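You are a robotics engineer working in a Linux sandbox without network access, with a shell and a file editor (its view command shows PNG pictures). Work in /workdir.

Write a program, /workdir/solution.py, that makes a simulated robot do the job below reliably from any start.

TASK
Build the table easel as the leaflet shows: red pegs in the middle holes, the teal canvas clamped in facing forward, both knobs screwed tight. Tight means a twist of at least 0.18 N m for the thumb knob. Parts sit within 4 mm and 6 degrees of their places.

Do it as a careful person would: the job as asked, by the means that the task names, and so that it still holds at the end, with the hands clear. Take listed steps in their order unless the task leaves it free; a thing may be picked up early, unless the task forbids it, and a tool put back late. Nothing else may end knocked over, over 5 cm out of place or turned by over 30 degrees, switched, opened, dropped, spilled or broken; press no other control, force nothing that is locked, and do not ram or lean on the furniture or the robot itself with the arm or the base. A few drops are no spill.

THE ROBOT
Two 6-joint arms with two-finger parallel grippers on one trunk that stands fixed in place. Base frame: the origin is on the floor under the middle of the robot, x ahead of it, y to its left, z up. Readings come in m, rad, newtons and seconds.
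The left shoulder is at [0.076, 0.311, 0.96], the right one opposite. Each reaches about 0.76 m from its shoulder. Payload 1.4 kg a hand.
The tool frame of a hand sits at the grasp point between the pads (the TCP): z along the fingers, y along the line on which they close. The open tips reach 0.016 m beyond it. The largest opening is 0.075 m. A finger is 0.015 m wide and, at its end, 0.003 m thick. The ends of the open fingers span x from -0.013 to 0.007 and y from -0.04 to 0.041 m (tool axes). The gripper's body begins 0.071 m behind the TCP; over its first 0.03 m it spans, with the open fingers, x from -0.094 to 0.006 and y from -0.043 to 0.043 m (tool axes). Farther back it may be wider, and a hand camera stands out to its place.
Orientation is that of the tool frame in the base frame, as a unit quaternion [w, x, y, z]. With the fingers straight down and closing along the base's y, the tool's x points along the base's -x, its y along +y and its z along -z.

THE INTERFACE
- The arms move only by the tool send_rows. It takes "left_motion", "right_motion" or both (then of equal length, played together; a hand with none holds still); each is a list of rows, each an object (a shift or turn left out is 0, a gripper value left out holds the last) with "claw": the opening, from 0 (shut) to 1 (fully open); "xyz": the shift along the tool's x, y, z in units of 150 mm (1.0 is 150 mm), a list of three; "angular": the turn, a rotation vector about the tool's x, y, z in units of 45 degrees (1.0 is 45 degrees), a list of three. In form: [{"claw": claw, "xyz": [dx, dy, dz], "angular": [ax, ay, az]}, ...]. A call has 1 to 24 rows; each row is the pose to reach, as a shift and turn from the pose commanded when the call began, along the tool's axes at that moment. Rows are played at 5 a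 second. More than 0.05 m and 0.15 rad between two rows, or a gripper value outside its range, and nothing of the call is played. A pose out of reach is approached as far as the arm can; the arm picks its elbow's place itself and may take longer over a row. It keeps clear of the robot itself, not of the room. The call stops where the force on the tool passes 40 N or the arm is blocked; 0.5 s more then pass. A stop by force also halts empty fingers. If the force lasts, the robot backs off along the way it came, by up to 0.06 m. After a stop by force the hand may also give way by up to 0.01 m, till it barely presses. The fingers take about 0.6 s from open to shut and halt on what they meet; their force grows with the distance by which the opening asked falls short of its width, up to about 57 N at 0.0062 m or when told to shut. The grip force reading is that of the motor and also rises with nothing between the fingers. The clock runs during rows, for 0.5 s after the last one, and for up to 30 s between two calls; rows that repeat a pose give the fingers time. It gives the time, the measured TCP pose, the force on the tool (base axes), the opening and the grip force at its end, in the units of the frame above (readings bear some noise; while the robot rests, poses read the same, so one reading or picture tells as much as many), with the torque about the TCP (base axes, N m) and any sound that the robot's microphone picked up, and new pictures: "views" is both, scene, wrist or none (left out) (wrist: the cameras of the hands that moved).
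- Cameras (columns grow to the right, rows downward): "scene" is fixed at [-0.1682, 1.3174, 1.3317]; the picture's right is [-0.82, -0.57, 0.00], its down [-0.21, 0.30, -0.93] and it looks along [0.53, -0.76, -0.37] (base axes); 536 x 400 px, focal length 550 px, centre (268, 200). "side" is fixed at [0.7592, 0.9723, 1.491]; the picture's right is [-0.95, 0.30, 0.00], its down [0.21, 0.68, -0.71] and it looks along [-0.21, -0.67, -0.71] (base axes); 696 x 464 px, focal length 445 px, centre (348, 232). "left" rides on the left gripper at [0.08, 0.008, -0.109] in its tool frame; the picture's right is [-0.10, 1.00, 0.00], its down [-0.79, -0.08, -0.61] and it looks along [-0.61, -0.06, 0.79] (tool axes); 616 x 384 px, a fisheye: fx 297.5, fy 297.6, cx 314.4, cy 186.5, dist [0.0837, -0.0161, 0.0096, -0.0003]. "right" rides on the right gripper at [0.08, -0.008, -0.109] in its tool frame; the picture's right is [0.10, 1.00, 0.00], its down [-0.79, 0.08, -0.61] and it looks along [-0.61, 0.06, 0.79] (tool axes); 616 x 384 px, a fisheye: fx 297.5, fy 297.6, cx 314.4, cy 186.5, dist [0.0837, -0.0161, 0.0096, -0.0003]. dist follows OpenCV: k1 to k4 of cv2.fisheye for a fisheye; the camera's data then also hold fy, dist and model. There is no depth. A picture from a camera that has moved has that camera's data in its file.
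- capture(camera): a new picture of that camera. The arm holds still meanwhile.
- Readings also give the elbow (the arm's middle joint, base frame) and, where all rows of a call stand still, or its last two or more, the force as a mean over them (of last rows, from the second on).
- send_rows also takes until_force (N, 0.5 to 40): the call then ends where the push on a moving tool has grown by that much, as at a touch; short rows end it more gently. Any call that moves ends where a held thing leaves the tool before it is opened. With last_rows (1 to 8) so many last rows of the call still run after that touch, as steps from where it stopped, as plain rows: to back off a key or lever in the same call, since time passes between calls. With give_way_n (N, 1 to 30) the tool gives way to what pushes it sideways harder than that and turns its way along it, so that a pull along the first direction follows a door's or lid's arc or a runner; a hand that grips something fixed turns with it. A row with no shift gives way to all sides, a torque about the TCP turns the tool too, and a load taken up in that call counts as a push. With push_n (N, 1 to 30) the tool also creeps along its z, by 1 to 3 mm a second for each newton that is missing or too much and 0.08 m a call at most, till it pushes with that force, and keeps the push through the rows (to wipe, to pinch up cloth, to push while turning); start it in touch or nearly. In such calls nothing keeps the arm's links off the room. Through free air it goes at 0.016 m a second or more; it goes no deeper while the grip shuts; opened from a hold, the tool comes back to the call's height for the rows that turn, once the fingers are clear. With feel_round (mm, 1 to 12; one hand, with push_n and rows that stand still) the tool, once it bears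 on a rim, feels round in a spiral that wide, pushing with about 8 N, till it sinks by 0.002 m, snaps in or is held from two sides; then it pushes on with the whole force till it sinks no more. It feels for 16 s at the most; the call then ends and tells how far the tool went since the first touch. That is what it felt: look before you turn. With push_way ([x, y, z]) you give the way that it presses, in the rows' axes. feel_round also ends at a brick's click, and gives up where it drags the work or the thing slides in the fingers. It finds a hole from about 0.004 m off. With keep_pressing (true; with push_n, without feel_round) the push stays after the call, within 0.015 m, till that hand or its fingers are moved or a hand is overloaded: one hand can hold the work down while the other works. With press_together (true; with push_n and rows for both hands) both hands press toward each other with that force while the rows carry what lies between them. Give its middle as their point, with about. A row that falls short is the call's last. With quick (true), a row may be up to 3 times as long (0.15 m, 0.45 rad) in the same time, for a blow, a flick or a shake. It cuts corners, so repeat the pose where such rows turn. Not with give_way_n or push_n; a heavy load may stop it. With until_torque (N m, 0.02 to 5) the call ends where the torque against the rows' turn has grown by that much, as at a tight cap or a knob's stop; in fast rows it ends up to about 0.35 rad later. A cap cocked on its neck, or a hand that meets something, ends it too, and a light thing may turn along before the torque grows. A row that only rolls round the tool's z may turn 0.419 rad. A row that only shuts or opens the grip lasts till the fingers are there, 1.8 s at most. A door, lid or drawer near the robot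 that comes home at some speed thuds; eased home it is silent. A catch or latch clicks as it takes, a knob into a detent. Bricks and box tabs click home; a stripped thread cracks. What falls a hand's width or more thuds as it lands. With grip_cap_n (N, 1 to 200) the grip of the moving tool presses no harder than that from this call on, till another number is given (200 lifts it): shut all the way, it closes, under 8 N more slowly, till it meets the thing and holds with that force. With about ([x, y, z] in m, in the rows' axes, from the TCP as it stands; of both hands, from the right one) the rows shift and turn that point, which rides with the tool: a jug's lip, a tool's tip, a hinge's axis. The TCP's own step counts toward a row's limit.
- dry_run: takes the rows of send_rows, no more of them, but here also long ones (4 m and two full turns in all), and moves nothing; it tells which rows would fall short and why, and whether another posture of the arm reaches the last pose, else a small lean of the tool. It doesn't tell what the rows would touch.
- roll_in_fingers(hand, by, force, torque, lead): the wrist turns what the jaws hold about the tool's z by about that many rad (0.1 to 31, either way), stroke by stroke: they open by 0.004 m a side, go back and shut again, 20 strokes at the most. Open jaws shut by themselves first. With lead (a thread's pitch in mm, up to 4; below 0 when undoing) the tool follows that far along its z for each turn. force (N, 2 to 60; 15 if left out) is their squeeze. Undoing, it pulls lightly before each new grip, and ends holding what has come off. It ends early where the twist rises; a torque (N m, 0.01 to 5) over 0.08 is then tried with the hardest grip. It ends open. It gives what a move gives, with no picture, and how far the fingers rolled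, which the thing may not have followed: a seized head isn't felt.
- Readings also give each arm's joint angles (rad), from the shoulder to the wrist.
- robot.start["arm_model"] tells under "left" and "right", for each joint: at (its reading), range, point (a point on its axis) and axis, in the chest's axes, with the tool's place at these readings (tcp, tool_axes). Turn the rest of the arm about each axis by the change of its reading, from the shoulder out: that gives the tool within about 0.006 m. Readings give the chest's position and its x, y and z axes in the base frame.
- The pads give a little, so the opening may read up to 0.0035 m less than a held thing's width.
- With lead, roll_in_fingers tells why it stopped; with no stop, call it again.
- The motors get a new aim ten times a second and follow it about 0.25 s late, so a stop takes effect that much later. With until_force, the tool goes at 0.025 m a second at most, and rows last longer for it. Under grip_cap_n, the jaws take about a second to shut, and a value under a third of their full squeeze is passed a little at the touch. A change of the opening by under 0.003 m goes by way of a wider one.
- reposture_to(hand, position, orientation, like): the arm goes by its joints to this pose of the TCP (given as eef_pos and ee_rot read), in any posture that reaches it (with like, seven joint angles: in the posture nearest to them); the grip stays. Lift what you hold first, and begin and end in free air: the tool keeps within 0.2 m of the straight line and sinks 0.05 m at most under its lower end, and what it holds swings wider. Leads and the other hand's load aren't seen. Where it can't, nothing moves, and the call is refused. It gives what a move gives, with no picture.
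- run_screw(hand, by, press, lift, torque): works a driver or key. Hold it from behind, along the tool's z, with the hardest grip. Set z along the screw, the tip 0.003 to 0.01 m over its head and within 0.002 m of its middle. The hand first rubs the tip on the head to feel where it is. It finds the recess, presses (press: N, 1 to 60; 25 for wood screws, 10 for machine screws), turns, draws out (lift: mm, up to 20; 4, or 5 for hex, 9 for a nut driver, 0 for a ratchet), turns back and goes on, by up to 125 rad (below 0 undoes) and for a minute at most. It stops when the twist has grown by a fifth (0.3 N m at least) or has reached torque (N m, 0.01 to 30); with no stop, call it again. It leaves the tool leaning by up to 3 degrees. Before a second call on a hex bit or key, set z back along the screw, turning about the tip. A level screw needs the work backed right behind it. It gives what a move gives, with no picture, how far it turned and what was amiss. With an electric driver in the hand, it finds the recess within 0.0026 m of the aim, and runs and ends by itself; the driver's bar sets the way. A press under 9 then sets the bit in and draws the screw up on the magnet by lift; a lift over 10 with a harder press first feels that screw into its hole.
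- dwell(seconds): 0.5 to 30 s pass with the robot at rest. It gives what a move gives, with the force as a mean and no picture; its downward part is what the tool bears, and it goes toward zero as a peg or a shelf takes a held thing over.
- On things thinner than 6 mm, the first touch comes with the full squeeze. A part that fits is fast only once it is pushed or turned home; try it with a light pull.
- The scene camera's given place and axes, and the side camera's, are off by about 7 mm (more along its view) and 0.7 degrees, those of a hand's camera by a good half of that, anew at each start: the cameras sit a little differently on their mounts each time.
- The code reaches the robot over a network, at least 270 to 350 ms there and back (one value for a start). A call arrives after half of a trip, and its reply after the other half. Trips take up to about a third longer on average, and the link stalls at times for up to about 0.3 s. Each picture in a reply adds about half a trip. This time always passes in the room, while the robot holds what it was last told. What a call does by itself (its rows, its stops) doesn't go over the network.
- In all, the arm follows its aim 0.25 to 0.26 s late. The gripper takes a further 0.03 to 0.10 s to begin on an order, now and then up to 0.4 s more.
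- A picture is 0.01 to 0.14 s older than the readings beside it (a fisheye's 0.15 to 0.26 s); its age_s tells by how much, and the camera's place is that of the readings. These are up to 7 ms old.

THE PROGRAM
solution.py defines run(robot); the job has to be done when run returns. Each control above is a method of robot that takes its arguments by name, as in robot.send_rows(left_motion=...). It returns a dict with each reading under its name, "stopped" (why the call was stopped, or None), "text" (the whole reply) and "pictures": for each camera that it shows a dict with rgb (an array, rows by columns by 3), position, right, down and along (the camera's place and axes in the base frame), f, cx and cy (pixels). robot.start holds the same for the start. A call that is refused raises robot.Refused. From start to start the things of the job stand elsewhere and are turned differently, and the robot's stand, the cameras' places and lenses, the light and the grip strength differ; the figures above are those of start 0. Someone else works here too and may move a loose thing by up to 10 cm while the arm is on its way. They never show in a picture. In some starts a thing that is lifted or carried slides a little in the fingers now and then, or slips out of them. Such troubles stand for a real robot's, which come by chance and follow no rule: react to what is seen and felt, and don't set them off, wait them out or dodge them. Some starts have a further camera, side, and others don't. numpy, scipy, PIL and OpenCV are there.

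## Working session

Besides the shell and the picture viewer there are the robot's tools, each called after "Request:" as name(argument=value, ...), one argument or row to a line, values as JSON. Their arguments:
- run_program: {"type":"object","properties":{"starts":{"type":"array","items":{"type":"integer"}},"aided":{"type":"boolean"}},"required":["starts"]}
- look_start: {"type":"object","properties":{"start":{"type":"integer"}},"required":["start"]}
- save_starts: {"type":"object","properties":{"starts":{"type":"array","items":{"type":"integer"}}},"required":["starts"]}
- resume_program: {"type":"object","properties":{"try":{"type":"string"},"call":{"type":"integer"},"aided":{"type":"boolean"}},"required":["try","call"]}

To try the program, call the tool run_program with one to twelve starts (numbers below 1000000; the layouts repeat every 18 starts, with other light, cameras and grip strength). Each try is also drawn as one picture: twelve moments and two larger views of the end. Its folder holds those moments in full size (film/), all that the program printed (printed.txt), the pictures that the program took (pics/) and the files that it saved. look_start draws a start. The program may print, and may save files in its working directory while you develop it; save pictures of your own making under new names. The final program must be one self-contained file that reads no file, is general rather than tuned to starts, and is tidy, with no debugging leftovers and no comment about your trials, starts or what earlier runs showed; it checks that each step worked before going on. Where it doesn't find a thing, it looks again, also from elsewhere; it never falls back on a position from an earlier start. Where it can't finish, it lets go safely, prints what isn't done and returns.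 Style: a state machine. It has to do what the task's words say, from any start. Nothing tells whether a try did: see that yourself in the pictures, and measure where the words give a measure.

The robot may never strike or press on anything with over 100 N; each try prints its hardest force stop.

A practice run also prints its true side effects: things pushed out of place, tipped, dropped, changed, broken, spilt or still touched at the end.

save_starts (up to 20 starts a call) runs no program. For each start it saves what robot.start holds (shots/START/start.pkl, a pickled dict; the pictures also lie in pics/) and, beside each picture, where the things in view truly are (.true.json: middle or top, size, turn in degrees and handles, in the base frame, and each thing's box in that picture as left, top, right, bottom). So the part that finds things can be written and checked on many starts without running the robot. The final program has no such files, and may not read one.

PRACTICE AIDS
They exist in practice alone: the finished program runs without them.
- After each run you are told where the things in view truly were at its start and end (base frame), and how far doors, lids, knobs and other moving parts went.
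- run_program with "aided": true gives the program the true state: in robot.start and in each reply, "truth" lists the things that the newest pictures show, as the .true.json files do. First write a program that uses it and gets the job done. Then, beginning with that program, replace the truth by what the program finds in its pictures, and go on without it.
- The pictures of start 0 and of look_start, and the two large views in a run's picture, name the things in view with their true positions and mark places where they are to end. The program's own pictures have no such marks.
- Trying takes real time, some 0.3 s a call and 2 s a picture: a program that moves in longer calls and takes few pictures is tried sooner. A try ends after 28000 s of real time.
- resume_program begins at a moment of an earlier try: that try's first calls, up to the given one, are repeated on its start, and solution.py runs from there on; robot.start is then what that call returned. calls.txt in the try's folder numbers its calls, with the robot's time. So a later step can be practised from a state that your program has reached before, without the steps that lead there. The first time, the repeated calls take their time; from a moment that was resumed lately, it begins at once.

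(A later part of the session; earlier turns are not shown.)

```bash
cd /workdir && cat src/n_job.py
```

```text
from m_pushing import *

# ---------------------------------------------------------------- the job, as a state machine

MOST_TROUBLES, MOST_STEPS, MOST_PUSHES = 9, 40, 12
SHIFT_ALLOWED = 0.0028
TURN_ALLOWED = {"upright": rad(4), "ledge": rad(6), "canvas": rad(3.5), "clamp": rad(4), "rail": rad(4)}


def fitting_of(hands, body, place):
    manner = Pressing if place.covered else {"canvas": Leaning, "knob": Screwing}.get(place.kind, Fitting)
    return manner(hands, body, place)


class State(enum.Enum):
    """Each state is the method of Job with its name, and returns the next state."""
    SURVEY = "find all things on the table"
    CHOOSE = "decide what is to be done next"
    SEARCH = "look for a thing that is not where it was"
    SWEEP = "push a part to where a hand can take it"
    ARRANGE = "slide the easel to where the hands can work on it"
    CLEAR = "move a part out of the way"
    FETCH = "pick up the next part"
    PUT_DOWN = "put a held part back on the table"
    FIT = "put the held part into its place"
    CHECK = "see whether the part is home, and push it home if not"
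    TIGHTEN = "screw a knob tight"
    TIDY = "push a block back to where it stood"
    INSPECT = "look the finished easel over"
    RECOVER = "get the hands free after a trouble"
    LEAVE = "let go, take the hands away and report"
    DONE = "done"


class Job:
    def __init__(self, robot):
        self.robot, self.hands = robot, Hands(robot)
        self.belief, self.planner, self.arms = self.hands.belief, self.hands.planner, self.hands.arms
        self.steps = leaflet_steps()
        self.places = sum(self.steps, [])
        self.place, self.hold, self.fitting, self.obstacle = self.places[0], None, None, None
        self.shunned, self.keep_out, self.goal, self.arranged = [], [], None, False
        self.views = []
        self.count = collections.Counter()

    def run(self):
        state = State.SURVEY
        while state is not State.DONE:
            self.count["steps", self.place] += 1
            self.note(state)  #D
            try:
                state = getattr(self, state.name.lower())()
            except Exception as trouble:
                print(f"Trouble while trying to {state.value}: {trouble}")
                self.explain(trouble)  #D
                self.count["troubles", self.place] += 1
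                state = State.LEAVE if self.worn_out() else State.RECOVER

    def worn_out(self):
        return (self.count["troubles", self.place] > MOST_TROUBLES
                or self.count["steps", self.place] > MOST_STEPS * (1 + (self.place is self.places[0])))

    # ---- what is known

    def held(self):
        return next((body for body in self.belief.bodies if isinstance(body.parent, Arm)), None)

    def lost(self):
        return [body for body in self.belief.bodies
                if body.missed >= LOST and body.kind != "leaflet" and body is not self.held()]

    def loose(self, kind):
        return [body for body in self.belief.all(kind) if body.parent is None]

    def loose_parts(self, without):
        return [body for body in self.planner.movable(without) if body.kind != "foot"]

    def open_places(self):
        """The places of the leaflet's current step that are still to be done."""
        return next(filter(None, ([place for place in step if not place.done] for step in self.steps)), [])

    def is_home(self, place):
        offset, angle = misplacement(place.body, place)
        print("  misplacement", place.kind, offset * 1e3, "%.1f" % np.degrees(angle))  #D
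        away = norm(np.maximum(offset, (-1, -1, 0))) - 0.0004 if place.kind == "canvas" else offset[2]
        return away < SHIFT_ALLOWED and angle < TURN_ALLOWED.get(place.kind, rad(12)) and not is_astray(place.body, place)

    def work_on(self, body):
        self.fitting = fitting_of(self.hands, body, self.place)
        return self.fitting

    def gone_by_then(self, body):
        """What will be out of the way, or can be moved away, when the body's turn comes."""
        later = body.kind in ("clamp", "rail", "knob", "cup")
        return self.planner.movable(body) + self.belief.all("canvas") * later

    def out_of_reach(self):
        """The parts that no hand can pick up where they lie; for those being pushed, at ease."""
        kinds = ("canvas", "peg", "ledge", "clamp", "rail", "knob", "cup") if self.loose("upright") else [self.place.kind]
        return [body for kind in kinds for body in self.loose(kind)
                if best_worth(self.planner.all_picks(body, self.gone_by_then(body)))
                < (0.6 if 0 < self.count["pushes", body] < 8 else 0.35)]

    def strayed_blocks(self):
        return [block for block in self.belief.bodies if "block" in block.kind
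                and homeness(block, block.pose) < 0 and not self.belief.riders(block)]

    # ---- looking

    def first_views(self):
        hands, views = self.hands, []
        if hands.reply is self.robot.start:
            views = [View(self.arms, hand, self.robot.start["pictures"][hand]) for hand in HANDS]
        for view in views:
            self.belief.seat_camera(view)
        for arm in list(self.arms.values())[::-1]:
            hands.park(hands.other(arm))
            for posture in SURVEY[arm.hand]:
                hands.travel(arm, rad(posture))
                views.append(hands.picture(arm))
        return views

    def survey(self):
        hands, belief = self.hands, self.belief
        views = self.views = self.views or self.first_views()
        belief.bodies = []
        for _ in range(3):
            missing = take_stock(belief, views)
            hands.read(hands.reply)
            if not set(missing) - {"leaflet", "peg block"}:
                for body in belief.bodies:
                    body.home = body.pose
                self.count["surveyed"] += 1
                self.views = []
                return State.CHOOSE
            suspects = hints(belief, views, missing)
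            hands.read(hands.reply)
            views += hands.cover(suspects, 2)
            views += hands.cover(table_points(belief, WHOLE_TABLE), 3, views)
        raise Trouble("not found: " + ", ".join(missing))

    def search(self):
        hands, belief = self.hands, self.belief
        body = max(self.lost(), key=lambda b: (b.kind == "foot", b.shape.radius))
        place = next((p for p in self.places if p.body is body), None)
        near = norm(body.middle - self.seat(self.place)[:3, 3]) < 0.25
        if not place and not self.place.body and body.kind == self.place.kind and near:
            place = self.place
        views = []
        if place:
            arm = min(self.arms.values(), key=lambda a: norm(body.middle - arm_base(a.hand)))
            views = hands.views_of(arm, [belief.foot, body], self.seat(place)[:3, 3])
        x, y, _ = body.middle
        for region in ((x - 0.15, x + 0.15, y - 0.15, y + 0.15), WHOLE_TABLE):
            views += hands.cover(table_points(belief, region), 3 if region is not WHOLE_TABLE else 8, views)
            margin = body.shape.radius * vec(-1, 1, -1, 1)
            found = find_again(belief, views, body, region + margin, place)
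            hands.read(hands.reply)
            if found:
                break
        print("  search", body.kind, found, body.middle * 1e3, "on easel" * (body.parent is belief.foot), tr(hands.robot.last, body.kind))  #D
        body.missed = self.count["swept", self.place] = 0
        if place:
            place.body, place.done = body if body.parent is belief.foot else None, place.done and body.parent is belief.foot
        if not found and body.kind == self.place.kind:
            raise Trouble(f"the {body.kind} is nowhere to be seen")
        return State.CHOOSE

    # ---- deciding

    def seat(self, place):
        return self.belief.foot.pose @ place.local

    def choose(self):
        if not self.count["surveyed"]:
            return State.SURVEY
        if self.worn_out():
            return State.LEAVE
        if self.lost():
            return State.SEARCH
        for place in self.places:
            if place.kind == "canvas" and place.done and not self.is_home(place) and self.count["reseated", place] < 4:
                place.done = False
        places = self.open_places()
        if places and self.place not in places:
            self.place, self.shunned = places[0], []
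        unswept = places and not self.place.body and not self.count["swept", self.place]
        if self.held() and not (unswept and self.held().kind == "upright"):
            return State.PUT_DOWN
        if unswept:
            return State.SWEEP
        if places and self.place.body:
            return State.TIGHTEN if self.place.kind == "knob" else State.CHECK
        if self.strayed_blocks() and self.count["tidied"] < 8:
            return State.TIDY
        return State.FETCH if places else State.INSPECT

    # ---- getting parts and easel within reach

    def sweep(self):
        stick, far = self.held(), self.out_of_reach()
        print("  far", [(b.kind, b.middle * 1e3) for b in far])  #D
        held = [[Pusher(stick.parent, self.hands.as_held(stick).grasp)]] if stick else []
        sticks = [[Pusher(arm, grasp) for grasp in STICK_GRASPS] for arm in self.arms.values() if self.loose("upright")]
        fingers = [[Pusher(arm)] for arm in self.arms.values()]
        for sets, lenient in itertools.product((held, sticks, fingers), (False, True)):
            tasks = itertools.product(sets, [body for body in far if self.count["pushes", body] < MOST_PUSHES])
            for pushers, body in sorted(tasks, key=lambda task: self.awkwardness(task[0][0].arm, task[1])):
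                pushes = self.freeing_push(body, pushers, lenient)
                uses = [Hold(push.arm, push.pusher.grasp, np.eye(4), max(push.worth, 0) + 0.4)
                        for push in sorted(pushes, key=lambda push: -push.worth) if push.pusher.grasp]
                if not pushes:
                    continue
                if sets is held or sets is fingers and not stick:
                    pushes[0].make(self.hands)
                elif stick:
                    self.put_away(stick, uses)
                elif not self.take(self.loose("upright"), uses, STICK_GRASPS):
                    continue
                self.count["pushes", body] += 1
                return State.CHOOSE
        self.count["swept", self.place] += 1
        return State.CHOOSE

    def awkwardness(self, arm, body):
        """How far the arm has to reach to push the body; the arm on the uprights' side gets a start."""
        stick = min((norm(b.middle - arm_base(arm.hand)) for b in self.loose("upright")), default=0.0)
        nearest = min(norm(body.middle - arm_base(hand)) for hand in HANDS)
        return norm(body.middle - arm_base(arm.hand)) - nearest + 0.04 * stick

    def freeing_push(self, body, pushers, lenient):
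        """A push toward where the body can be picked up; if lenient, once other parts are gone."""
        belief = self.belief
        pushed = belief.all("canvas block")[0] if body.kind == "canvas" else body
        offset = inv(pushed.pose) @ body.pose
        gone = [b for b in self.gone_by_then(body) if lenient or b.kind in ("canvas", "upright", "ledge")]
        obstacles = belief.placed([body, pushed, *gone, *self.arms.values()])
        if pushed is body and not lenient:
            obstacles += [(block.shape, block.pose @ turn(EZ, s * SKEWS[-1]))
                          for block in belief.all("canvas block") for s in BOTH]

        def worth_at(poses):
            worth = pick_worth(body.kind, poses @ offset, obstacles, 0.01 if pushed is body else 0.004)
            return worth if pushed is body else np.where(worth > 0, 2 + worth + 2 * homeness(pushed, poses), -1)

        return next_push(belief, pushed, pushers, worth_at, 6 if lenient else 3)

    def take(self, bodies, uses, more=()):
        """Pick one of the bodies up with one of these holds, or else put it where that can be
        done. Tells whether either was possible."""
        planner = self.planner
        picks = {body: self.good_picks(body) + (planner.picks(body, body.pose, choices=more) if more else [])
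                 for body in bodies}
        options = [(*pair, None, body) for body in bodies for pair in planner.pairs(picks[body], uses)[:1]]
        if max((option[0] for option in options), default=0) < 0.8:
            for body in bodies:
                stop = picks[body] and not self.direct(body.kind) and planner.stopover(body, picks[body], uses)
                if stop:
                    options.append((stop[0] - 0.2 - 0.3 * self.count["stops", body], *stop[1:], body))
        if not options:
            return False
        worth, hold, spot, body = max(options, key=lambda option: option[0])
        print("  take", body.kind, "%.2f" % worth, hold.arm.hand, (GRASPS[body.kind] + list(more)).index(hold.grasp), "skew %.0f" % np.degrees(hold.skew), "" if spot is None else spot[:3, 3] * 1e3)  #D
        self.pick(body, hold)
        if spot is not None:
            self.count["stops", body] += 1
            self.hands.set_down(body, spot)
        return True

    def good_picks(self, body, ignored=()):
        """The ways to pick the body up; of the canvas, at first only the gentlest."""
        picks = self.planner.all_picks(body, ignored)
        if body.kind == "canvas":
            best = best_worth(self.planner.all_picks(body, self.planner.movable(body)))
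            picks = [pick for pick in picks if pick.worth > best - 0.15 - 0.15 * self.count["troubles", self.place]]
        return picks

    def direct(self, kind):
        """Whether such a part should go to the easel without being set down on the way. The canvas
        should, as it could topple; each dead end calls for the other way."""
        return (self.count["dead ends", kind] + (kind == "canvas")) % 2 == 1

    def pick(self, body, hold):
        self.hold = body, hold.arm, hold.grasp
        self.hands.pick(body, hold)

    def put_away(self, body, uses):
        held = [self.hands.as_held(body)]
        stop = (uses and self.planner.stopover(body, held, uses)
                or self.planner.stopover(body, held, self.planner.any_hold(body.kind) + held))
        if not stop:
            raise Trouble(f"there is no spot on the table for the {body.kind}")
        self.hands.set_down(body, stop[2])

    def put_down(self):
        body = self.held()
        self.put_away(body, self.planner.fittings(body, self.place) if body.kind == self.place.kind else [])
        return State.CHOOSE

    def fetch(self):
        planner, bodies = self.planner, self.loose(self.place.kind)
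        if not any(self.good_picks(body, planner.movable(body)) for body in bodies):
            self.count["swept", self.place] = 0
            for body in bodies:
                self.count["pushes", body] //= 2
            raise Trouble(f"no hand reaches the {self.place.kind}")
        options = {place: planner.fittings(bodies[0], place) for place in self.open_places() if not place.body}
        if best_worth(options[self.place]) < 0.35 < max(map(best_worth, options.values())):
            self.place = max(options, key=lambda place: best_worth(options[place]))
        uses, arranged, self.arranged = options[self.place], self.arranged, False
        print("  fetch", self.place.kind, "%.2f" % best_worth(uses), arranged)  #D
        if not arranged and self.prospect(lenient=True) < 0:
            return State.ARRANGE
        if best_worth(uses) > 0.2 and self.take(bodies, uses):
            return State.FIT if self.held() else State.CHOOSE
        return self.unblock(bodies)

    def unblock(self, bodies):
        """Find what keeps the hands from picking up or from fitting a part, and have it moved."""
        planner, options = self.planner, []
        for body in bodies:
            picks = self.good_picks(body, planner.movable(body))
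            uses = planner.fittings(body, self.place, ignored=self.loose_parts(body))
            paths = pick_path(body.pose), fit_path(self.place, self.seat(self.place))
            ways = [(worth, pick, next(use for use in uses if (use.arm, use.grasp) == (pick.arm, pick.grasp)))
                    for worth, pick in planner.pairs(picks, uses)[:8]]
            if not self.direct(body.kind):
                ways += [(min(pick.worth, use.worth) - 0.2, pick, use) for pick in picks[:4] for use in uses[:2]]
            for worth, *holds in ways:
                blockers = [b for hold, path in zip(holds, paths) for b in planner.blockers(body, hold, path)
                            if b.kind != "foot" or path is paths[0]]
                if blockers:
                    zones = [swept_by(hold, path) for hold, path in zip(holds, paths)]
                    options.append((worth - 0.3 * len(blockers), blockers, zones))
        if not options:
            self.count["dead ends", self.place.kind] += 1
            raise Trouble(f"no hand can bring the {self.place.kind} to its place")
        _, blockers, zones = max(options, key=lambda option: option[0])
        self.obstacle, self.goal = min(blockers, key=lambda b: (b.kind != "foot", b.middle[0])), None
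        if self.obstacle.kind == "foot":
            self.keep_out = zones[0]
            return self.stand_elsewhere()
        self.keep_out = zones[0] + zones[1]
        return State.CLEAR

    def stand_elsewhere(self):
        self.shunned.append(self.belief.foot.pose)
        return State.ARRANGE

    def clear(self):
        body, planner = self.obstacle, self.planner
        picks = planner.all_picks(body)
        stop = picks and planner.stopover(body, picks, planner.any_hold(body.kind), self.keep_out)
        print("  clear", body.kind, stop and stop[2][:3, 3] * 1e3)  #D
        if not stop:
            self.shunned += [self.goal] if self.goal is not None else []
            raise Trouble(f"the {body.kind} is in the way and cannot be moved")
        self.pick(body, stop[1])
        self.hands.set_down(body, stop[2])
        return State.CHOOSE

    def prospect(self, lenient):
        """Above 0 if the current place can be worked on with the easel standing as it does;
        if lenient, once the loose parts are moved out of the way."""
        planner, place = self.planner, self.place
        body = place.body or self.loose(place.kind)[0]
        if place.kind == "knob":
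            stroke = Screwing(self.hands, body, place).best_stroke()
            if place.body or stroke.length < 1.6 * SHORTEST_STROKE:
                return stroke.length - 1.6 * SHORTEST_STROKE
        ignored = self.loose_parts(body) * lenient
        if place.body:
            return best_worth(fitting_of(self.hands, body, place).holds_in_place(ignored)) - 0.2
        uses = planner.fittings(body, place, ignored=ignored)
        if best_worth(uses) < 0.35:
            return best_worth(uses) - 0.35
        picks = [pick for body in self.loose(place.kind) for pick in self.good_picks(body, self.loose_parts(body))]
        if self.direct(place.kind):
            return max([worth for worth, _ in planner.pairs(picks, uses)] + [0]) - 0.35
        return best_worth(picks) - 0.25

    def reach(self, place, body):
        """How the stand of the easel suits this place, and the picking up of this body for it."""
        earlier = self.places[:self.places.index(place)]
        tools = fitting_tools(place, [p for p in self.places if p is not place and (p.body or p in earlier)])
        tools, zones = {arm: tools for arm in self.arms.values()}, {}
        picks = self.good_picks(body, self.planner.movable(body)) if body else []
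        for arm in tools if picks else []:
            if self.direct(place.kind):
                mine = [pick for pick in picks if pick.arm is arm and any(pick.grasp is t[0] for t in tools[arm])]
                tools[arm] = [tool for tool in tools[arm] if any(pick.grasp is tool[0] for pick in mine)]
                zones[arm] = mine and swept_by(mine[0], pick_path(body.pose))
            elif norm((body.middle - arm_base(picks[0].arm.hand))[:2]) > 0.58:
                zones[arm] = swept_by(picks[0], pick_path(body.pose))
        return Reach(tools, zones)

    def best_way(self, stands):
        """The way to a stand that suits the current place, if possible with nothing to move aside."""
        foot, options = self.belief.foot, []
        todo = [self.place] + [place for place in self.places if not place.done and place is not self.place]
        now, loose = foot.local, {kind: iter(sorted(self.loose(kind), key=lambda b: b.middle[0])) for kind in GRASPS}
        reaches = [self.reach(place, None if place.body else next(loose[place.kind], None)) for place in todo]
        keep_out, self.keep_out = self.keep_out * (self.obstacle is foot), []
        for way in itertools.islice(stands.ways(reaches, self.shunned, keep_out), 12):
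            foot.local = way[-1]
            try:
                merit = sum(self.prospect(lenient) > 0 for lenient in (True, False))
            finally:
                foot.local = now
            print("   way", len(way), way[-1][:2, 3] * 1e3, "%.0f" % np.degrees(yaw_of(way[-1])), merit, [b.kind for b in stands.in_the_way(way)])  #D
            if (merit or len(way) > 1) and can_slide(self.planner, foot, way):
                options.append((merit - 0.15 * len(options), way))
                if merit == 2:
                    break
        if not options:
            self.count["dead ends", self.place.kind] += 1
            raise Trouble("the easel cannot be slid to a better stand")
        return max(options, key=lambda option: option[0])[1]

    def arrange(self):
        foot, planner = self.belief.foot, self.planner
        stands = Stands(planner, foot)
        way = self.best_way(stands)
        self.goal, blockers = way[-1], stands.in_the_way(way)
        swept = [(shape, T @ local) for T in way[::2] + way[-1:] for shape, local in stands.easel]
        while len(way) > 1 and not blockers:
            found = sliding_hold(planner, foot, way)
            if not found:
                found = sliding_hold(planner, foot, way, planner.movable(foot))
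                blockers = found and planner.blockers(foot, found[0], pick_path(foot.pose) + way[:found[1]])
                if not blockers:
                    self.shunned.append(way[-1])
                    raise Trouble("no hand can slide the easel that way")
                swept += swept_by(found[0], way[:found[1]])
                break
            hold, count = found
            print("  slide", hold.arm.hand, GRASPS["foot"].index(hold.grasp), count, "of", len(way))  #D
            self.hold = foot, hold.arm, hold.grasp
            self.hands.slide(foot, hold, way[:count])
            distance, angle = apart(foot.pose, way[count - 1])
            if distance > 0.015 or angle > rad(10):
                return State.CHOOSE
            way = [foot.pose] + way[count:]
        if blockers:
            self.obstacle, self.keep_out = min(blockers, key=lambda b: b.middle[0]), swept
            return State.CLEAR
        self.arranged = True
        return State.CHOOSE

    # ---- building

    def fit(self):
        self.work_on(self.held()).install()
        return State.CHOOSE

    def finish(self, place):
        """Count the place as done. Work on the knobs and on the cups shakes the pegs, so these
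        are checked again after each of the two steps."""
        place.done, place.body.missed = True, 0
        if place.kind in ("knob", "cup") and all(p.done for p in self.places if p.kind == place.kind):
            for peg in (p for p in self.places if p.kind == "peg" and p.body):
                peg.done, peg.covered, peg.body.missed = False, True, 1

    def check(self):
        place, earlier = self.place, self.places[self.places.index(self.place) - 1]
        fitting = self.work_on(place.body)
        if place.body.missed or not self.is_home(place):
            fitting.look_over()
        if place.body.missed and not self.count["searched", place]:
            self.count["searched", place] += 1
            place.body.missed = LOST
        elif self.is_home(place) or self.count["reseated", place] >= 4:
            self.finish(place)
            if place.kind == "upright":
                self.belief.learn_seated(place.body, fitting.depth())
        elif place.kind != "clamp" or self.is_home(earlier) or self.count["reseated", earlier] >= 4:
            self.count["reseated", place] += 1
            try:
                fitting.reseat()
            except Unsuited:
                if self.prospect(lenient=False) < 0:
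                    return self.stand_elsewhere()
                raise
        return State.CHOOSE

    def tighten(self):
        try:
            self.work_on(self.place.body).tighten()
        except Unsuited:
            return self.stand_elsewhere()
        self.finish(self.place)
        return State.CHOOSE

    def tidy(self):
        block = self.strayed_blocks()[0]
        self.count["tidied"] += 1
        for arm in sorted(self.arms.values(), key=lambda a: norm(block.middle - arm_base(a.hand))):
            for push in next_push(self.belief, block, [Pusher(arm)], lambda poses: homeness(block, poses) - 0.1):
                push.make(self.hands)
                return State.CHOOSE
        return State.CHOOSE

    def inspect(self):
        belief = self.belief
        for arm in self.arms.values():
            self.hands.park(self.hands.other(arm))
            self.hands.views_of(arm, [belief.foot, belief.all("canvas")[0]], belief.all("canvas")[0].middle, 1)
        amiss = [place for place in self.places if not self.is_home(place) or place.body.missed >= LOST]
        self.count["inspections"] += 1
        if amiss and self.count["inspections"] < 3:
            for place in amiss:
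                place.done = False
            return State.CHOOSE
        return State.LEAVE

    # ---- when something has gone wrong, and at the end

    def recover(self):
        hands, belief, body, fitting = self.hands, self.belief, self.held(), self.fitting
        if self.hold:
            self.planner.failed[self.hold] += 1
        self.hold = self.fitting = None
        if body and body.parent.opening < 0.004:
            belief.put(body, None, laid_flat(body, body.pose), ON_TABLE)
            body.missed = LOST
        elif body and fitting and fitting.body is body and fitting.entered:
            fitting.release()
        elif body and fitting and fitting.body is body and fitting.at_entry():
            fitting.back_out(fitting.place.entry + HOVER)
        for arm in self.arms.values():
            if hands.room(arm).gaps(arm.q)[0] < 0.012:
                if not belief.held(arm):
                    hands.jaws_to(arm, opening_for(arm.opening, 0.005))
                hands.withdraw(arm)
        if fitting and fitting.body is self.held():
            self.count["retries", body] += 1
            if self.count["retries", body] % (4 if body.kind == "canvas" else 2):
                return State.FIT
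        return State.CHOOSE

    def leave(self):
        for step in (self.recover, lambda: self.held() and self.put_down(),
                     *(functools.partial(self.hands.park, arm) for arm in self.arms.values())):
            try:
                step()
            except Exception as trouble:
                print(f"Trouble while leaving: {trouble}")
        undone = [place.kind for place in self.places if not place.done or not self.is_home(place)]
        undone += [f"{block.kind} back in its place" for block in self.strayed_blocks()]
        print("Not done: " + ", ".join(undone) if undone else "The easel is built.")
        return State.DONE


def run(robot):
    Job(robot).run()
```

```bash
cd /workdir && cat src/k_fitting.py src/l_screwing.py
```

```text
from j_hands import *

# ---------------------------------------------------------------- fitting a part into its place

GAP = 0.006
RINGS = (0.0015, 0.0025, 0.0035, 0.0045, 0.002, 0.003)

# How far past its entry a part has to get to be surely in, and the force that takes it in.
ENTERING = {"upright": (0.008, 2.0), "peg": (0.008, 1.2), "ledge": (0.036, 0.4), "clamp": (0.036, 0.4),
            "rail": (0.007, 0.8), "knob": (0.002, 0.6), "cup": (0.006, 0.6)}


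def misplacement(body, place):
    """How far a part on the easel is from its place: its middle's shift along the place's axes,
    and its angle."""
    E = inv(place.local) @ body.local
    E = E @ nearest_spin(body.kind, inv(E))
    return apply(E, body.shape.middle) - body.shape.middle, norm(rotvec(E))


def is_astray(body, place):
    return body.kind == "peg" and norm(misplacement(body, place)[0][:2]) > 0.012


def nearest_spin(kind, T):
    """Of the turns that leave a part the same, the one nearest to T."""
    if kind in ROUND:
        return turn(EZ, np.arctan2(T[1, 0] - T[0, 1], T[0, 0] + T[1, 1]))
    return min(SPINS[kind], key=lambda spin: norm(rotvec(inv(spin) @ T)))


class Fitting:
    """A part on its way into its place. Its depth is how far it still has to go."""

    def __init__(self, hands, body, place):
        self.hands, self.belief, self.body, self.place = hands, hands.belief, body, place
        self.foot, self.arm, self.watcher = hands.belief.foot, None, None
        self.spin, self.beside, self.entered, self.clear = np.eye(4), np.zeros(3), False, place.entry + GAP
        self.uprights = sorted((b for b in self.belief.all("upright") if b.parent is self.foot and b is not body),
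                               key=lambda b: abs(b.local[0, 3] - place.local[0, 3]))

    def axis_at(self, depth):
        """The place's frame at this depth, following the ledge or the uprights as they truly stand."""
        T = self.foot.pose @ off(self.place.local, depth)
        if self.body.kind == "cup":
            return self.belief.all("ledge")[0].pose @ shift(np.sign(self.place.local[0, 3]) * CUP_X, -0.001, depth)
        if self.body.kind in THREADED + ("peg", "knob"):
            errors = []
            for upright in self.uprights[:1 + (self.body.kind in THREADED)]:
                ideal = self.foot.pose @ BAR @ shift(np.sign(upright.local[0, 3]) * POST_X, 0, -MORTISE_DEPTH)
                level = min(apply(inv(ideal), T[:3, 3])[2], STUD_END) * EZ
                errors.append(apply(upright.pose, level) - apply(ideal, level))
            T = moved(T, np.mean(errors, axis=0))
        return T

    def part_at(self, depth):
        return self.axis_at(depth) @ self.spin

    def tool_at(self, depth):
        return moved(self.part_at(depth), self.axes() @ self.beside) @ inv(self.body.local)

    def axes(self):
        return (self.foot.pose @ self.place.local)[:3, :3]

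    def depth(self):
        return (inv(self.axis_at(0)) @ self.body.pose)[2, 3]

    def tips(self):
        """The points of the part that meet the easel first."""
        if self.body.kind in THREADED:
            return [apply(inv(self.place.local @ self.spin) @ BAR, (s * POST_X, 0, 0)) * vec(1, 1, 0) for s in BOTH]
        return [vec(0, 0, -0.02 * (self.body.kind == "peg"))]

    def misses(self):
        """How far those points are beside their way, along the place's axes."""
        tips = self.tips()
        return (apply(self.body.pose, tips) - apply(self.part_at(self.depth()), tips)) @ self.axes() * vec(1, 1, 0)

    def leeway(self):
        return np.clip(self.misses().mean(0), -0.004, 0.004)

    def push(self, force):
        return -force * self.axes()[:, 2], apply(self.body.local, np.mean(self.tips(), axis=0))

    def look(self):
        return [self.hands.look(arm, self.body) for arm in (self.arm, self.watcher) if arm]

    def recheck(self):
        """Look again after a touch. Once the part is in, the easel guides it better than the
        pictures do."""
        self.belief.loosen(self.foot, BUMPED)
        self.belief.loosen(self.body, IN_HAND * 0.7, self.arm.tool())
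        self.look()
        if self.entered:
            self.beside = self.leeway()
        print("seen", delta(self.part_at(0), self.body.pose), tr(self.hands.robot.last, self.body.kind))  #D

    def get_watched(self, depth):
        other = self.hands.other(self.arm)
        mate = {"upright": [self.foot], "cup": self.belief.all("ledge")}.get(self.body.kind, self.uprights)[0]
        lines = [self.tool_at(d) for d in np.linspace(0, self.clear, 4)] if self.body.parent is self.arm else []
        self.watcher = None
        if self.hands.watch(other, apply(self.part_at(depth), self.tips()), [self.body, mate], lines):
            self.watcher = other
            self.hands.look(other, self.body)

    def look_over(self):
        """Look at the part on the easel with each hand's camera."""
        self.belief.loosen(self.body, ON_EASEL, self.body.pose)
        for arm in self.hands.arms.values():
            self.hands.views_of(arm, [self.foot, self.body], self.body.middle, 1)

    def at_entry(self):
        return self.depth() < self.place.entry + HOVER and np.abs(self.misses()).max() < 0.015

    def choose_spin(self):
        holds = self.hands.planner.fittings(self.body, self.place, -0.0012, arms=[self.arm],
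                                            choices=[self.hands.as_held(self.body).grasp])
        if not holds:
            raise Trouble(f"the {self.body.kind} cannot go into its place as it is held")
        self.spin = holds[0].spin

    def approach(self):
        self.arm = self.body.parent
        self.choose_spin()
        self.hands.go(self.arm, self.tool_at(self.place.entry + HOVER), speed=0.12)
        self.belief.loosen(self.body, IN_HAND / 2, self.arm.tool())
        self.hands.look(self.arm, self.body)
        self.get_watched(self.place.entry)

    def line_up(self):
        for _ in range(3):
            self.hands.hover(self.arm, self.tool_at(self.clear))
            if max(fit.quality for fit in self.look()) < NO_FIT:
                raise Trouble(f"the {self.body.kind} does not sit in the fingers as it did")
            print("lined", delta(self.part_at(self.place.entry), self.body.pose), "bias", self.arm.bias * 1e3)  #D
            miss = np.linalg.norm(self.misses() - self.beside, axis=1).max()
            if miss < 0.0018 and abs(self.depth() - self.clear) < 0.003:
                return
        if miss > 0.0075:
            raise Trouble(f"the {self.body.kind} stays {miss * 1000:.0f} mm beside its way in")

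    def circle(self, radius, force):
        """Rub the part lightly round its aim, so that it drops in where the hole truly is."""
        angles = np.arange(12) * 2 * np.pi / 10
        tool = self.tool_at(self.place.entry - 0.003)
        Q = self.arm.solve(np.array([moved(tool, self.axes() @ vec(np.cos(a), np.sin(a), 0) * radius)
                                     for a in angles]))[0]
        self.hands.play(self.arm, shaken(Q + give(self.arm, Q, *self.push(force)), np.full(len(Q), 1.4)))
        print(" ring %.1f" % (radius * 1e3), delta(self.part_at(0), self.body.pose))  #D

    def advance(self, goal, force, stride=0.005, patience=4):
        """Work the part in to this depth in short pushes, so that the soft wrist cannot cant it;
        shake harder while it sticks. Tells whether it got there."""
        stalls, least = 0, stride
        while stalls < patience:
            before = self.depth()
            aim = max(before - stride, goal - 0.002)
            self.hands.glide(self.arm, self.tool_at(aim), 0.003, 1.4 + 0.4 * stalls, self.push(force))
            print(" adv %.1f" % (aim * 1e3), delta(self.part_at(0), self.body.pose))  #D
            if self.depth() < goal + 0.0005:
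                return True
            stalls = stalls + 1 if before - self.depth() < 0.0012 else 0
            stride = min(stride * 1.6, 0.02) if self.depth() < aim + 0.002 else least
        return False

    def feel_way_in(self):
        """Come down on the entry and search round it. Tells whether the part went in."""
        entry, (bite, force) = self.place.entry, ENTERING[self.body.kind]
        self.hands.glide(self.arm, self.tool_at(entry - 0.003), 0.002, push=self.push(force / 2))
        print(" in", delta(self.part_at(0), self.body.pose))  #D
        for radius in (0,) + RINGS:
            if radius:
                self.circle(radius, force)
            if self.depth() < entry - 0.002 or not radius:
                self.beside = self.leeway() * bool(radius)
                self.advance(entry - bite, force, 0.004, 2)
                if self.depth() < entry - min(0.75 * bite, 0.012):
                    self.recheck()
                    return self.depth() < entry - 0.7 * bite
                self.beside = np.zeros(3)
        return False

    def enter(self):
        for attempt in range(5):
            self.beside = np.zeros(3)
            if attempt % 2:
                self.get_watched(self.place.entry)
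            self.line_up()
            if self.feel_way_in():
                self.entered, self.beside = True, self.leeway()
                print("  entered", self.body.kind, attempt, self.beside[:2] * 1e3)  #D
                return
            self.back_out(self.clear)
            self.belief.loosen(self.foot, BUMPED)
            self.belief.loosen(self.body, IN_HAND * 0.7, self.arm.tool())
        raise Trouble(f"the {self.body.kind} does not go into its place")

    def back_out(self, depth):
        """Draw the part straight back to this depth."""
        self.arm.aim, self.entered = self.arm.q, False
        way = max(depth - self.depth(), 0) * self.axes()[:, 2]
        self.hands.glide(self.arm, moved(self.arm.tool(), way), 0.003)

    def push_home(self, harder=0.0):
        force = harder + (1.5 if self.body.kind in ("upright", "peg") else 0.2)
        if self.depth() > 0.05:
            self.advance(self.depth() - 0.03, force)
            self.recheck()
        for extra in (0.0, 1.0, 2.5):
            self.advance(self.place.drop - 0.001, force + extra, patience=3)
            self.recheck()
            if self.depth() < -0.0055:
                if self.place.body is None or self.body.kind == "peg":
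                    self.back_out(self.clear)
                raise Trouble(f"the {self.body.kind} meets nothing at its place")
            if self.depth() < self.place.drop + 0.0015:
                return

    def resting(self):
        """Where the part will rest once it is let go, and the doubt about that."""
        depth = max(self.depth() - 0.7 * self.place.drop, 0.0)
        spin = nearest_spin(self.body.kind, inv(self.axis_at(0)) @ self.body.pose)
        sag = 0.05 if self.body.kind in THREADED else 0.015
        return self.axis_at(depth) @ spin, (0.0015, 0.0015, 0.0015 + min(depth, 0.005), sag, 0.015, 0.01)

    def release(self):
        """Let go of the part on the easel, take the hand away and see where the part rests."""
        hands, body, belief = self.hands, self.body, self.belief
        T, doubt = self.resting()
        hands.let_go(body, self.foot, T, np.zeros(6))
        self.place.body, body.missed = body, 1
        hands.withdraw(self.arm, self.axes()[:, 2] if body.kind == "canvas" else EZ)
        belief.loosen(body, doubt, body.pose)
        belief.loosen(self.foot, BUMPED)
        self.look()
        print("released", delta(self.part_at(0), body.pose), tr(hands.robot.last, body.kind), tr(hands.robot.last, "foot"))  #D

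    def install(self):
        """Bring the held part to its place, put it in and take the hand away."""
        self.approach()
        self.enter()
        self.push_home()
        self.release()

    def holds_from(self, way, choices=None, ignored=()):
        holds = self.hands.planner.holds_along(self.body, pick_path(self.body.pose, way), 0.0008, choices, ignored=ignored)
        for hold in holds:
            hold.way = way
        return holds

    def holds_in_place(self, ignored=()):
        """The ways, best first, to get at the part where it sits on the easel."""
        return self.holds_from(self.axes()[:, 2], ignored=ignored)

    def best_hold(self):
        for hold in self.holds_in_place():
            return hold
        raise Unsuited(f"no hand can get at the {self.body.kind} to push it home")

    def regrip(self):
        hold = self.best_hold()
        self.arm, self.entered = hold.arm, True
        self.hands.grip(self.body, hold)
        self.spin = nearest_spin(self.body.kind, inv(self.axis_at(0)) @ self.body.pose)
        self.get_watched(self.depth())

    def reseat(self):
        """Take hold again of a part that is not quite home, and push it home; a peg in the
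        wrong hole comes out first."""
        astray = is_astray(self.body, self.place)
        self.regrip()
        if astray:
            self.back_out(self.clear)
            self.enter()
        self.recheck()
        self.push_home(1.0)
        self.release()


class Pressing(Fitting):
    """Pushes a peg that has crept out under the ledge back in, with the shut fingertips."""

    def look_over(self):
        """Look under the ledge. The peg counts as out unless the pictures show that it is in."""
        peg, belief = self.body, self.belief
        belief.put(peg, self.foot, self.axis_at(-0.007) @ turn(EX, rad(4)) @ shift(0, 0, 0.011), np.zeros(6))
        belief.loosen(peg, (0.0005, 0.0005, 0.004, 0.02, 0.02, 0), peg.pose)
        for arm in self.hands.arms.values():
            self.hands.views_of(arm, [self.uprights[0], peg], apply(peg.pose, (0, -0.003, 0.009)), 1)
        peg.missed = 0

    def holds_in_place(self, ignored=()):
        return self.hands.planner.fittings(self.body, self.place, ignored=ignored)

    def reseat(self):
        hands, hold = self.hands, self.best_hold()
        arm, tool = hold.arm, hold.T
        print("  poke", arm.hand, POKES.index(hold.grasp), "%.2f %.1f" % (hold.worth, hold.gap * 1e3), tr(hands.robot.last, "peg"))  #D
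        hands.go(arm, self.axis_at(self.place.entry + HOVER) @ tool, speed=0.12, opening=0.0)
        for depth in (0.028, 0.022):
            hands.look(arm, self.foot)
            hands.hover(arm, self.axis_at(depth) @ tool)
        try:
            for depth, force in ((0.004, 0.0), (-POKE_GAP, 1.5), (-POKE_GAP - 0.002, 3.0)):
                hands.glide(arm, self.axis_at(depth) @ tool, shake=1.5, push=(-force * self.axes()[:, 2], TIP_REACH * EZ))
                print(" poked", delta(self.axis_at(-POKE_GAP) @ tool, arm.tool()), tr(hands.robot.last, "peg"), tr(hands.robot.last, "foot"))  #D
        finally:
            self.belief.loosen(self.foot, 3 * BUMPED)
            hands.glide(arm, self.axis_at(self.place.entry + HOVER) @ tool, 0.003)
        hands.look(arm, self.foot)
        self.body.missed = 1


class Leaning(Fitting):
    """Stands the canvas on the ledge, midway between the lip and the uprights, and leans it back."""

    STANCE = shift(0, -0.0025, 0) @ turn(EX, -rad(1.5))

    def tips(self):
        return [vec(s * CANVAS_X, 0, 0) for s in BOTH]

    def depth(self):
        return apply(inv(self.axis_at(0)) @ self.body.pose, self.tips())[:, 2].max()

    def leeway(self):
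        return np.zeros(3)

    def enter(self):
        """Lower the canvas. While it lands on the lip, its far end is turned more to the uprights;
        while it lands to one side, it is aimed more to the other."""
        side = np.sign(inv(self.body.local)[0, 3])
        near, landings = shift(side * CANVAS_X, 0, 0), 0
        for attempt in range(6):
            swing = turn(EZ, -side * rad(0.5 + 0.8 * landings))
            self.spin = shift(0, 0.001 * landings, 0) @ near @ swing @ inv(near) @ self.STANCE
            if not self.watcher or attempt == 3:
                self.get_watched(self.place.entry)
            self.line_up()
            self.hands.glide(self.arm, self.tool_at(-0.0025), 0.002, push=self.push(0.3))
            if self.depth() > 0.001:
                self.advance(0.0, 0.5, 0.003, 2)
            self.recheck()
            aside = self.misses()[0, 0]
            if self.depth() < 0.002 and abs(aside) < 0.0013 + 0.0003 * attempt:
                self.entered = True
                return
            landings += self.depth() >= 0.002
            self.beside = np.clip(self.beside - 0.6 * aside * EX, -0.003, 0.003)
            self.back_out(self.clear)
        raise Trouble("the canvas does not come down behind the ledge's lip")

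    def push_home(self, harder=0.0):
        """The canvas needs no push."""

    def resting(self):
        return self.body.pose, (0.001, 0.002, 0.001, 0.04, 0.01, 0.015)

    def holds_in_place(self, ignored=()):
        """The hand comes from the side, to a strip that stands out beside an upright."""
        aside, holds = misplacement(self.body, self.place)[0][0], []
        for side in BOTH:
            inset = min(aside * side, 0)
            choices = [Grasp(shift(-side * inset, 0, 0) @ g.T, g.width, g.cost - 40 * inset)
                       for g in GRASPS["canvas"] if g.T[0, 3] * side > 0]
            holds += self.holds_from(side * self.body.pose[:3, 0], choices, ignored)
        return sorted(holds, key=lambda hold: -hold.worth)

    def reseat(self):
        """Take hold of the canvas again and stand it anew."""
        self.regrip()
        if self.belief.all("clamp")[0].parent is self.foot:
            self.clear = 0.003
        self.back_out(self.clear)
        self.enter()
        self.release()
from k_fitting import *

# ---------------------------------------------------------------- screwing a knob on

ROLLS = rad(np.arange(0, 720, 6))
KNOB_WIDTH, KNOB_OPENING, PITCH = 0.0275, 0.042, 0.001
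TWIST = 0.25
SHORTEST_STROKE = rad(45)


class Stroke:
    """A turn of the hand about a knob's axis, clockwise from the first angle to the last."""

    def __init__(self, arm, tool, first, last):
        self.arm, self.tool, self.first, self.last = arm, tool, first, last
        self.length = last - first
        self.worth = min(self.length, 3.2) * (1 - 2.5 * norm(apply(tool, WRIST_IN_TOOL)[:2]))

    def tool_at(self, angle):
        return turn(EZ, -angle) @ self.tool

    def angle_now(self, axis):
        middle = (self.first + self.last) / 2
        return middle + wrap(-yaw_of(inv(axis) @ self.arm.tool() @ inv(self.tool)) - middle)

    def postures(self, axis, first, last):
        angles = np.linspace(first, last, 3 + int(abs(last - first) / 0.15))
        return self.arm.solve(np.array([axis @ self.tool_at(a) for a in angles]))[0]


def longest_stroke(room, axes, tool, least_spare):
    """The longest turn that the arm can make with this tool pose on a knob at each of these poses."""
    spins, good = np.array([turn(EZ, -a) for a in ROLLS[:len(ROLLS) // 2]]), True
    for axis in axes:
        Q, spare = room.arm.solve(axis @ spins @ tool)
        good = good & (spare > least_spare)
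        if good.any():
            good[good] = room.gaps(Q[good]) > 0.003
    runs, count = ndimage.label(np.tile(good, 2))
    run = ROLLS[runs == 1 + np.argmax(np.bincount(runs)[1:])] if count else np.zeros(1)
    return Stroke(room.arm, tool, run[0], run[-1])


class Screwing(Fitting):
    """Sets a knob on its stud and turns it, stroke by stroke, until it is tight."""

    stroke = None

    def stroke_with(self, arm, tool, depths, least_spare=0.08):
        room = Room(arm, KNOB_OPENING, self.belief.placed([self.body]))
        return longest_stroke(room, [self.axis_at(depth) for depth in depths], tool, least_spare)

    def best_stroke(self):
        return max((self.stroke_with(arm, grasp.T, (0.036, 0.006, 0.0))
                    for arm in self.hands.arms.values() for grasp in GRASPS["knob"]),
                   key=lambda stroke: stroke.worth)

    def choose_spin(self):
        for spare in (0.28, 0.18, 0.08):
            self.stroke = self.stroke_with(self.arm, inv(self.body.local), (self.place.entry + HOVER, 0.004), spare)
            if self.stroke.length > rad(55):
                break
        if self.stroke.length < rad(20):
            raise Trouble("the knob cannot be turned on its stud as it is held")
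        self.spin = turn(EZ, -self.stroke.first)

    def clear_stroke(self):
        """Keep the watching arm out of the turning hand's way."""
        Q = self.stroke.postures(self.axis_at(self.depth()), self.stroke.first, self.stroke.last)
        if Room(self.arm, KNOB_OPENING, [], other=self.hands.other(self.arm)).gaps(Q).min() < 0.015:
            self.hands.park(self.hands.other(self.arm))
            self.watcher = None

    def install(self):
        """Set the held knob on its stud and give it a first turn, so that the thread takes."""
        self.approach()
        self.enter()
        self.advance(0.002, 0.6, 0.003, 2)
        self.clear_stroke()
        self.turn_knob(self.depth(), 0.12)
        self.release()

    def turn_knob(self, depth, speed):
        """One stroke with the knob in the jaws. Tells how far it went and whether the twist ended it."""
        stroke, axis = self.stroke, self.axis_at(depth - 0.0015)
        first, stopped = stroke.angle_now(axis), False
        try:
            self.hands.follow(self.arm, stroke.postures(axis, first, stroke.last), speed, until_torque=TWIST)
        except Stopped as stop:
            if "torque" not in str(stop):
                raise
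            stopped = True
        return stroke.angle_now(axis) - first, stopped

    def tighten(self):
        """Turn the knob on its stud until it rests on the rail and twice resists the full twist."""
        hands, knob, way = self.hands, self.body, self.axes()[:, 2]
        self.stroke = stroke = self.best_stroke()
        if stroke.length < SHORTEST_STROKE:
            raise Unsuited("no hand has room to turn the knob")
        self.arm = arm = stroke.arm
        print("  stroke", arm.hand, np.degrees([stroke.first, stroke.last, np.arccos(-stroke.tool[2, 2])]))  #D
        self.clear_stroke()
        hands.go(arm, self.axis_at(self.depth() + 0.03) @ stroke.tool_at(stroke.first), opening=KNOB_OPENING)
        self.see_knob()
        hands.hover(arm, self.axis_at(self.depth() + 0.012) @ stroke.tool_at(stroke.first))
        stops = 0
        for count in range(int(12 * 2 * np.pi / stroke.length)):
            if count % 3 == 0 or stops:
                self.see_knob()
            depth = self.depth()
            hands.close_on(knob, arm, inv(knob.pose) @ self.axis_at(depth) @ stroke.tool_at(stroke.first), KNOB_WIDTH)
            try:
                turned_by, stopped = self.turn_knob(depth, 0.14 if depth > 0.0015 else 0.09)
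            finally:
                hands.relax(arm)
                hands.jaws_to(arm, KNOB_OPENING)
            knob.local = off(knob.local, -min(turned_by / (2 * np.pi) * PITCH, max(depth, 0)))
            self.belief.loosen(knob, (0, 0, 0.0003, 0, 0, 0), knob.pose)
            self.belief.loosen(self.foot, BUMPED * (2 if stopped else 0.5))
            print("  turned %.0f" % np.degrees(turned_by), stopped, "depth %.1f" % (depth * 1e3), tr(hands.robot.last, "knob"))  #D
            stops = stops + 1 if stopped else 0
            if stops > 1 and turned_by < rad(40) or stops > 3:
                break
            axis = self.axis_at(self.depth())
            hands.follow(arm, stroke.postures(axis, stroke.angle_now(axis), stroke.first), 0.2)
        self.see_knob()
        hands.line(arm, moved(arm.tool(), 0.035 * way))
        if stops < 2:
            raise Trouble("the knob turns on and on without getting tight")
        if self.depth() > 0.002:
            raise Trouble(f"the knob sticks {self.depth() * 1000:.0f} mm above the rail")

    def see_knob(self):
        fit = self.hands.look(self.arm, self.body)
        if fit.lines > 10 and fit.quality < NO_FIT:
            self.hands.lose(self.body, "is not on its stud")
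```

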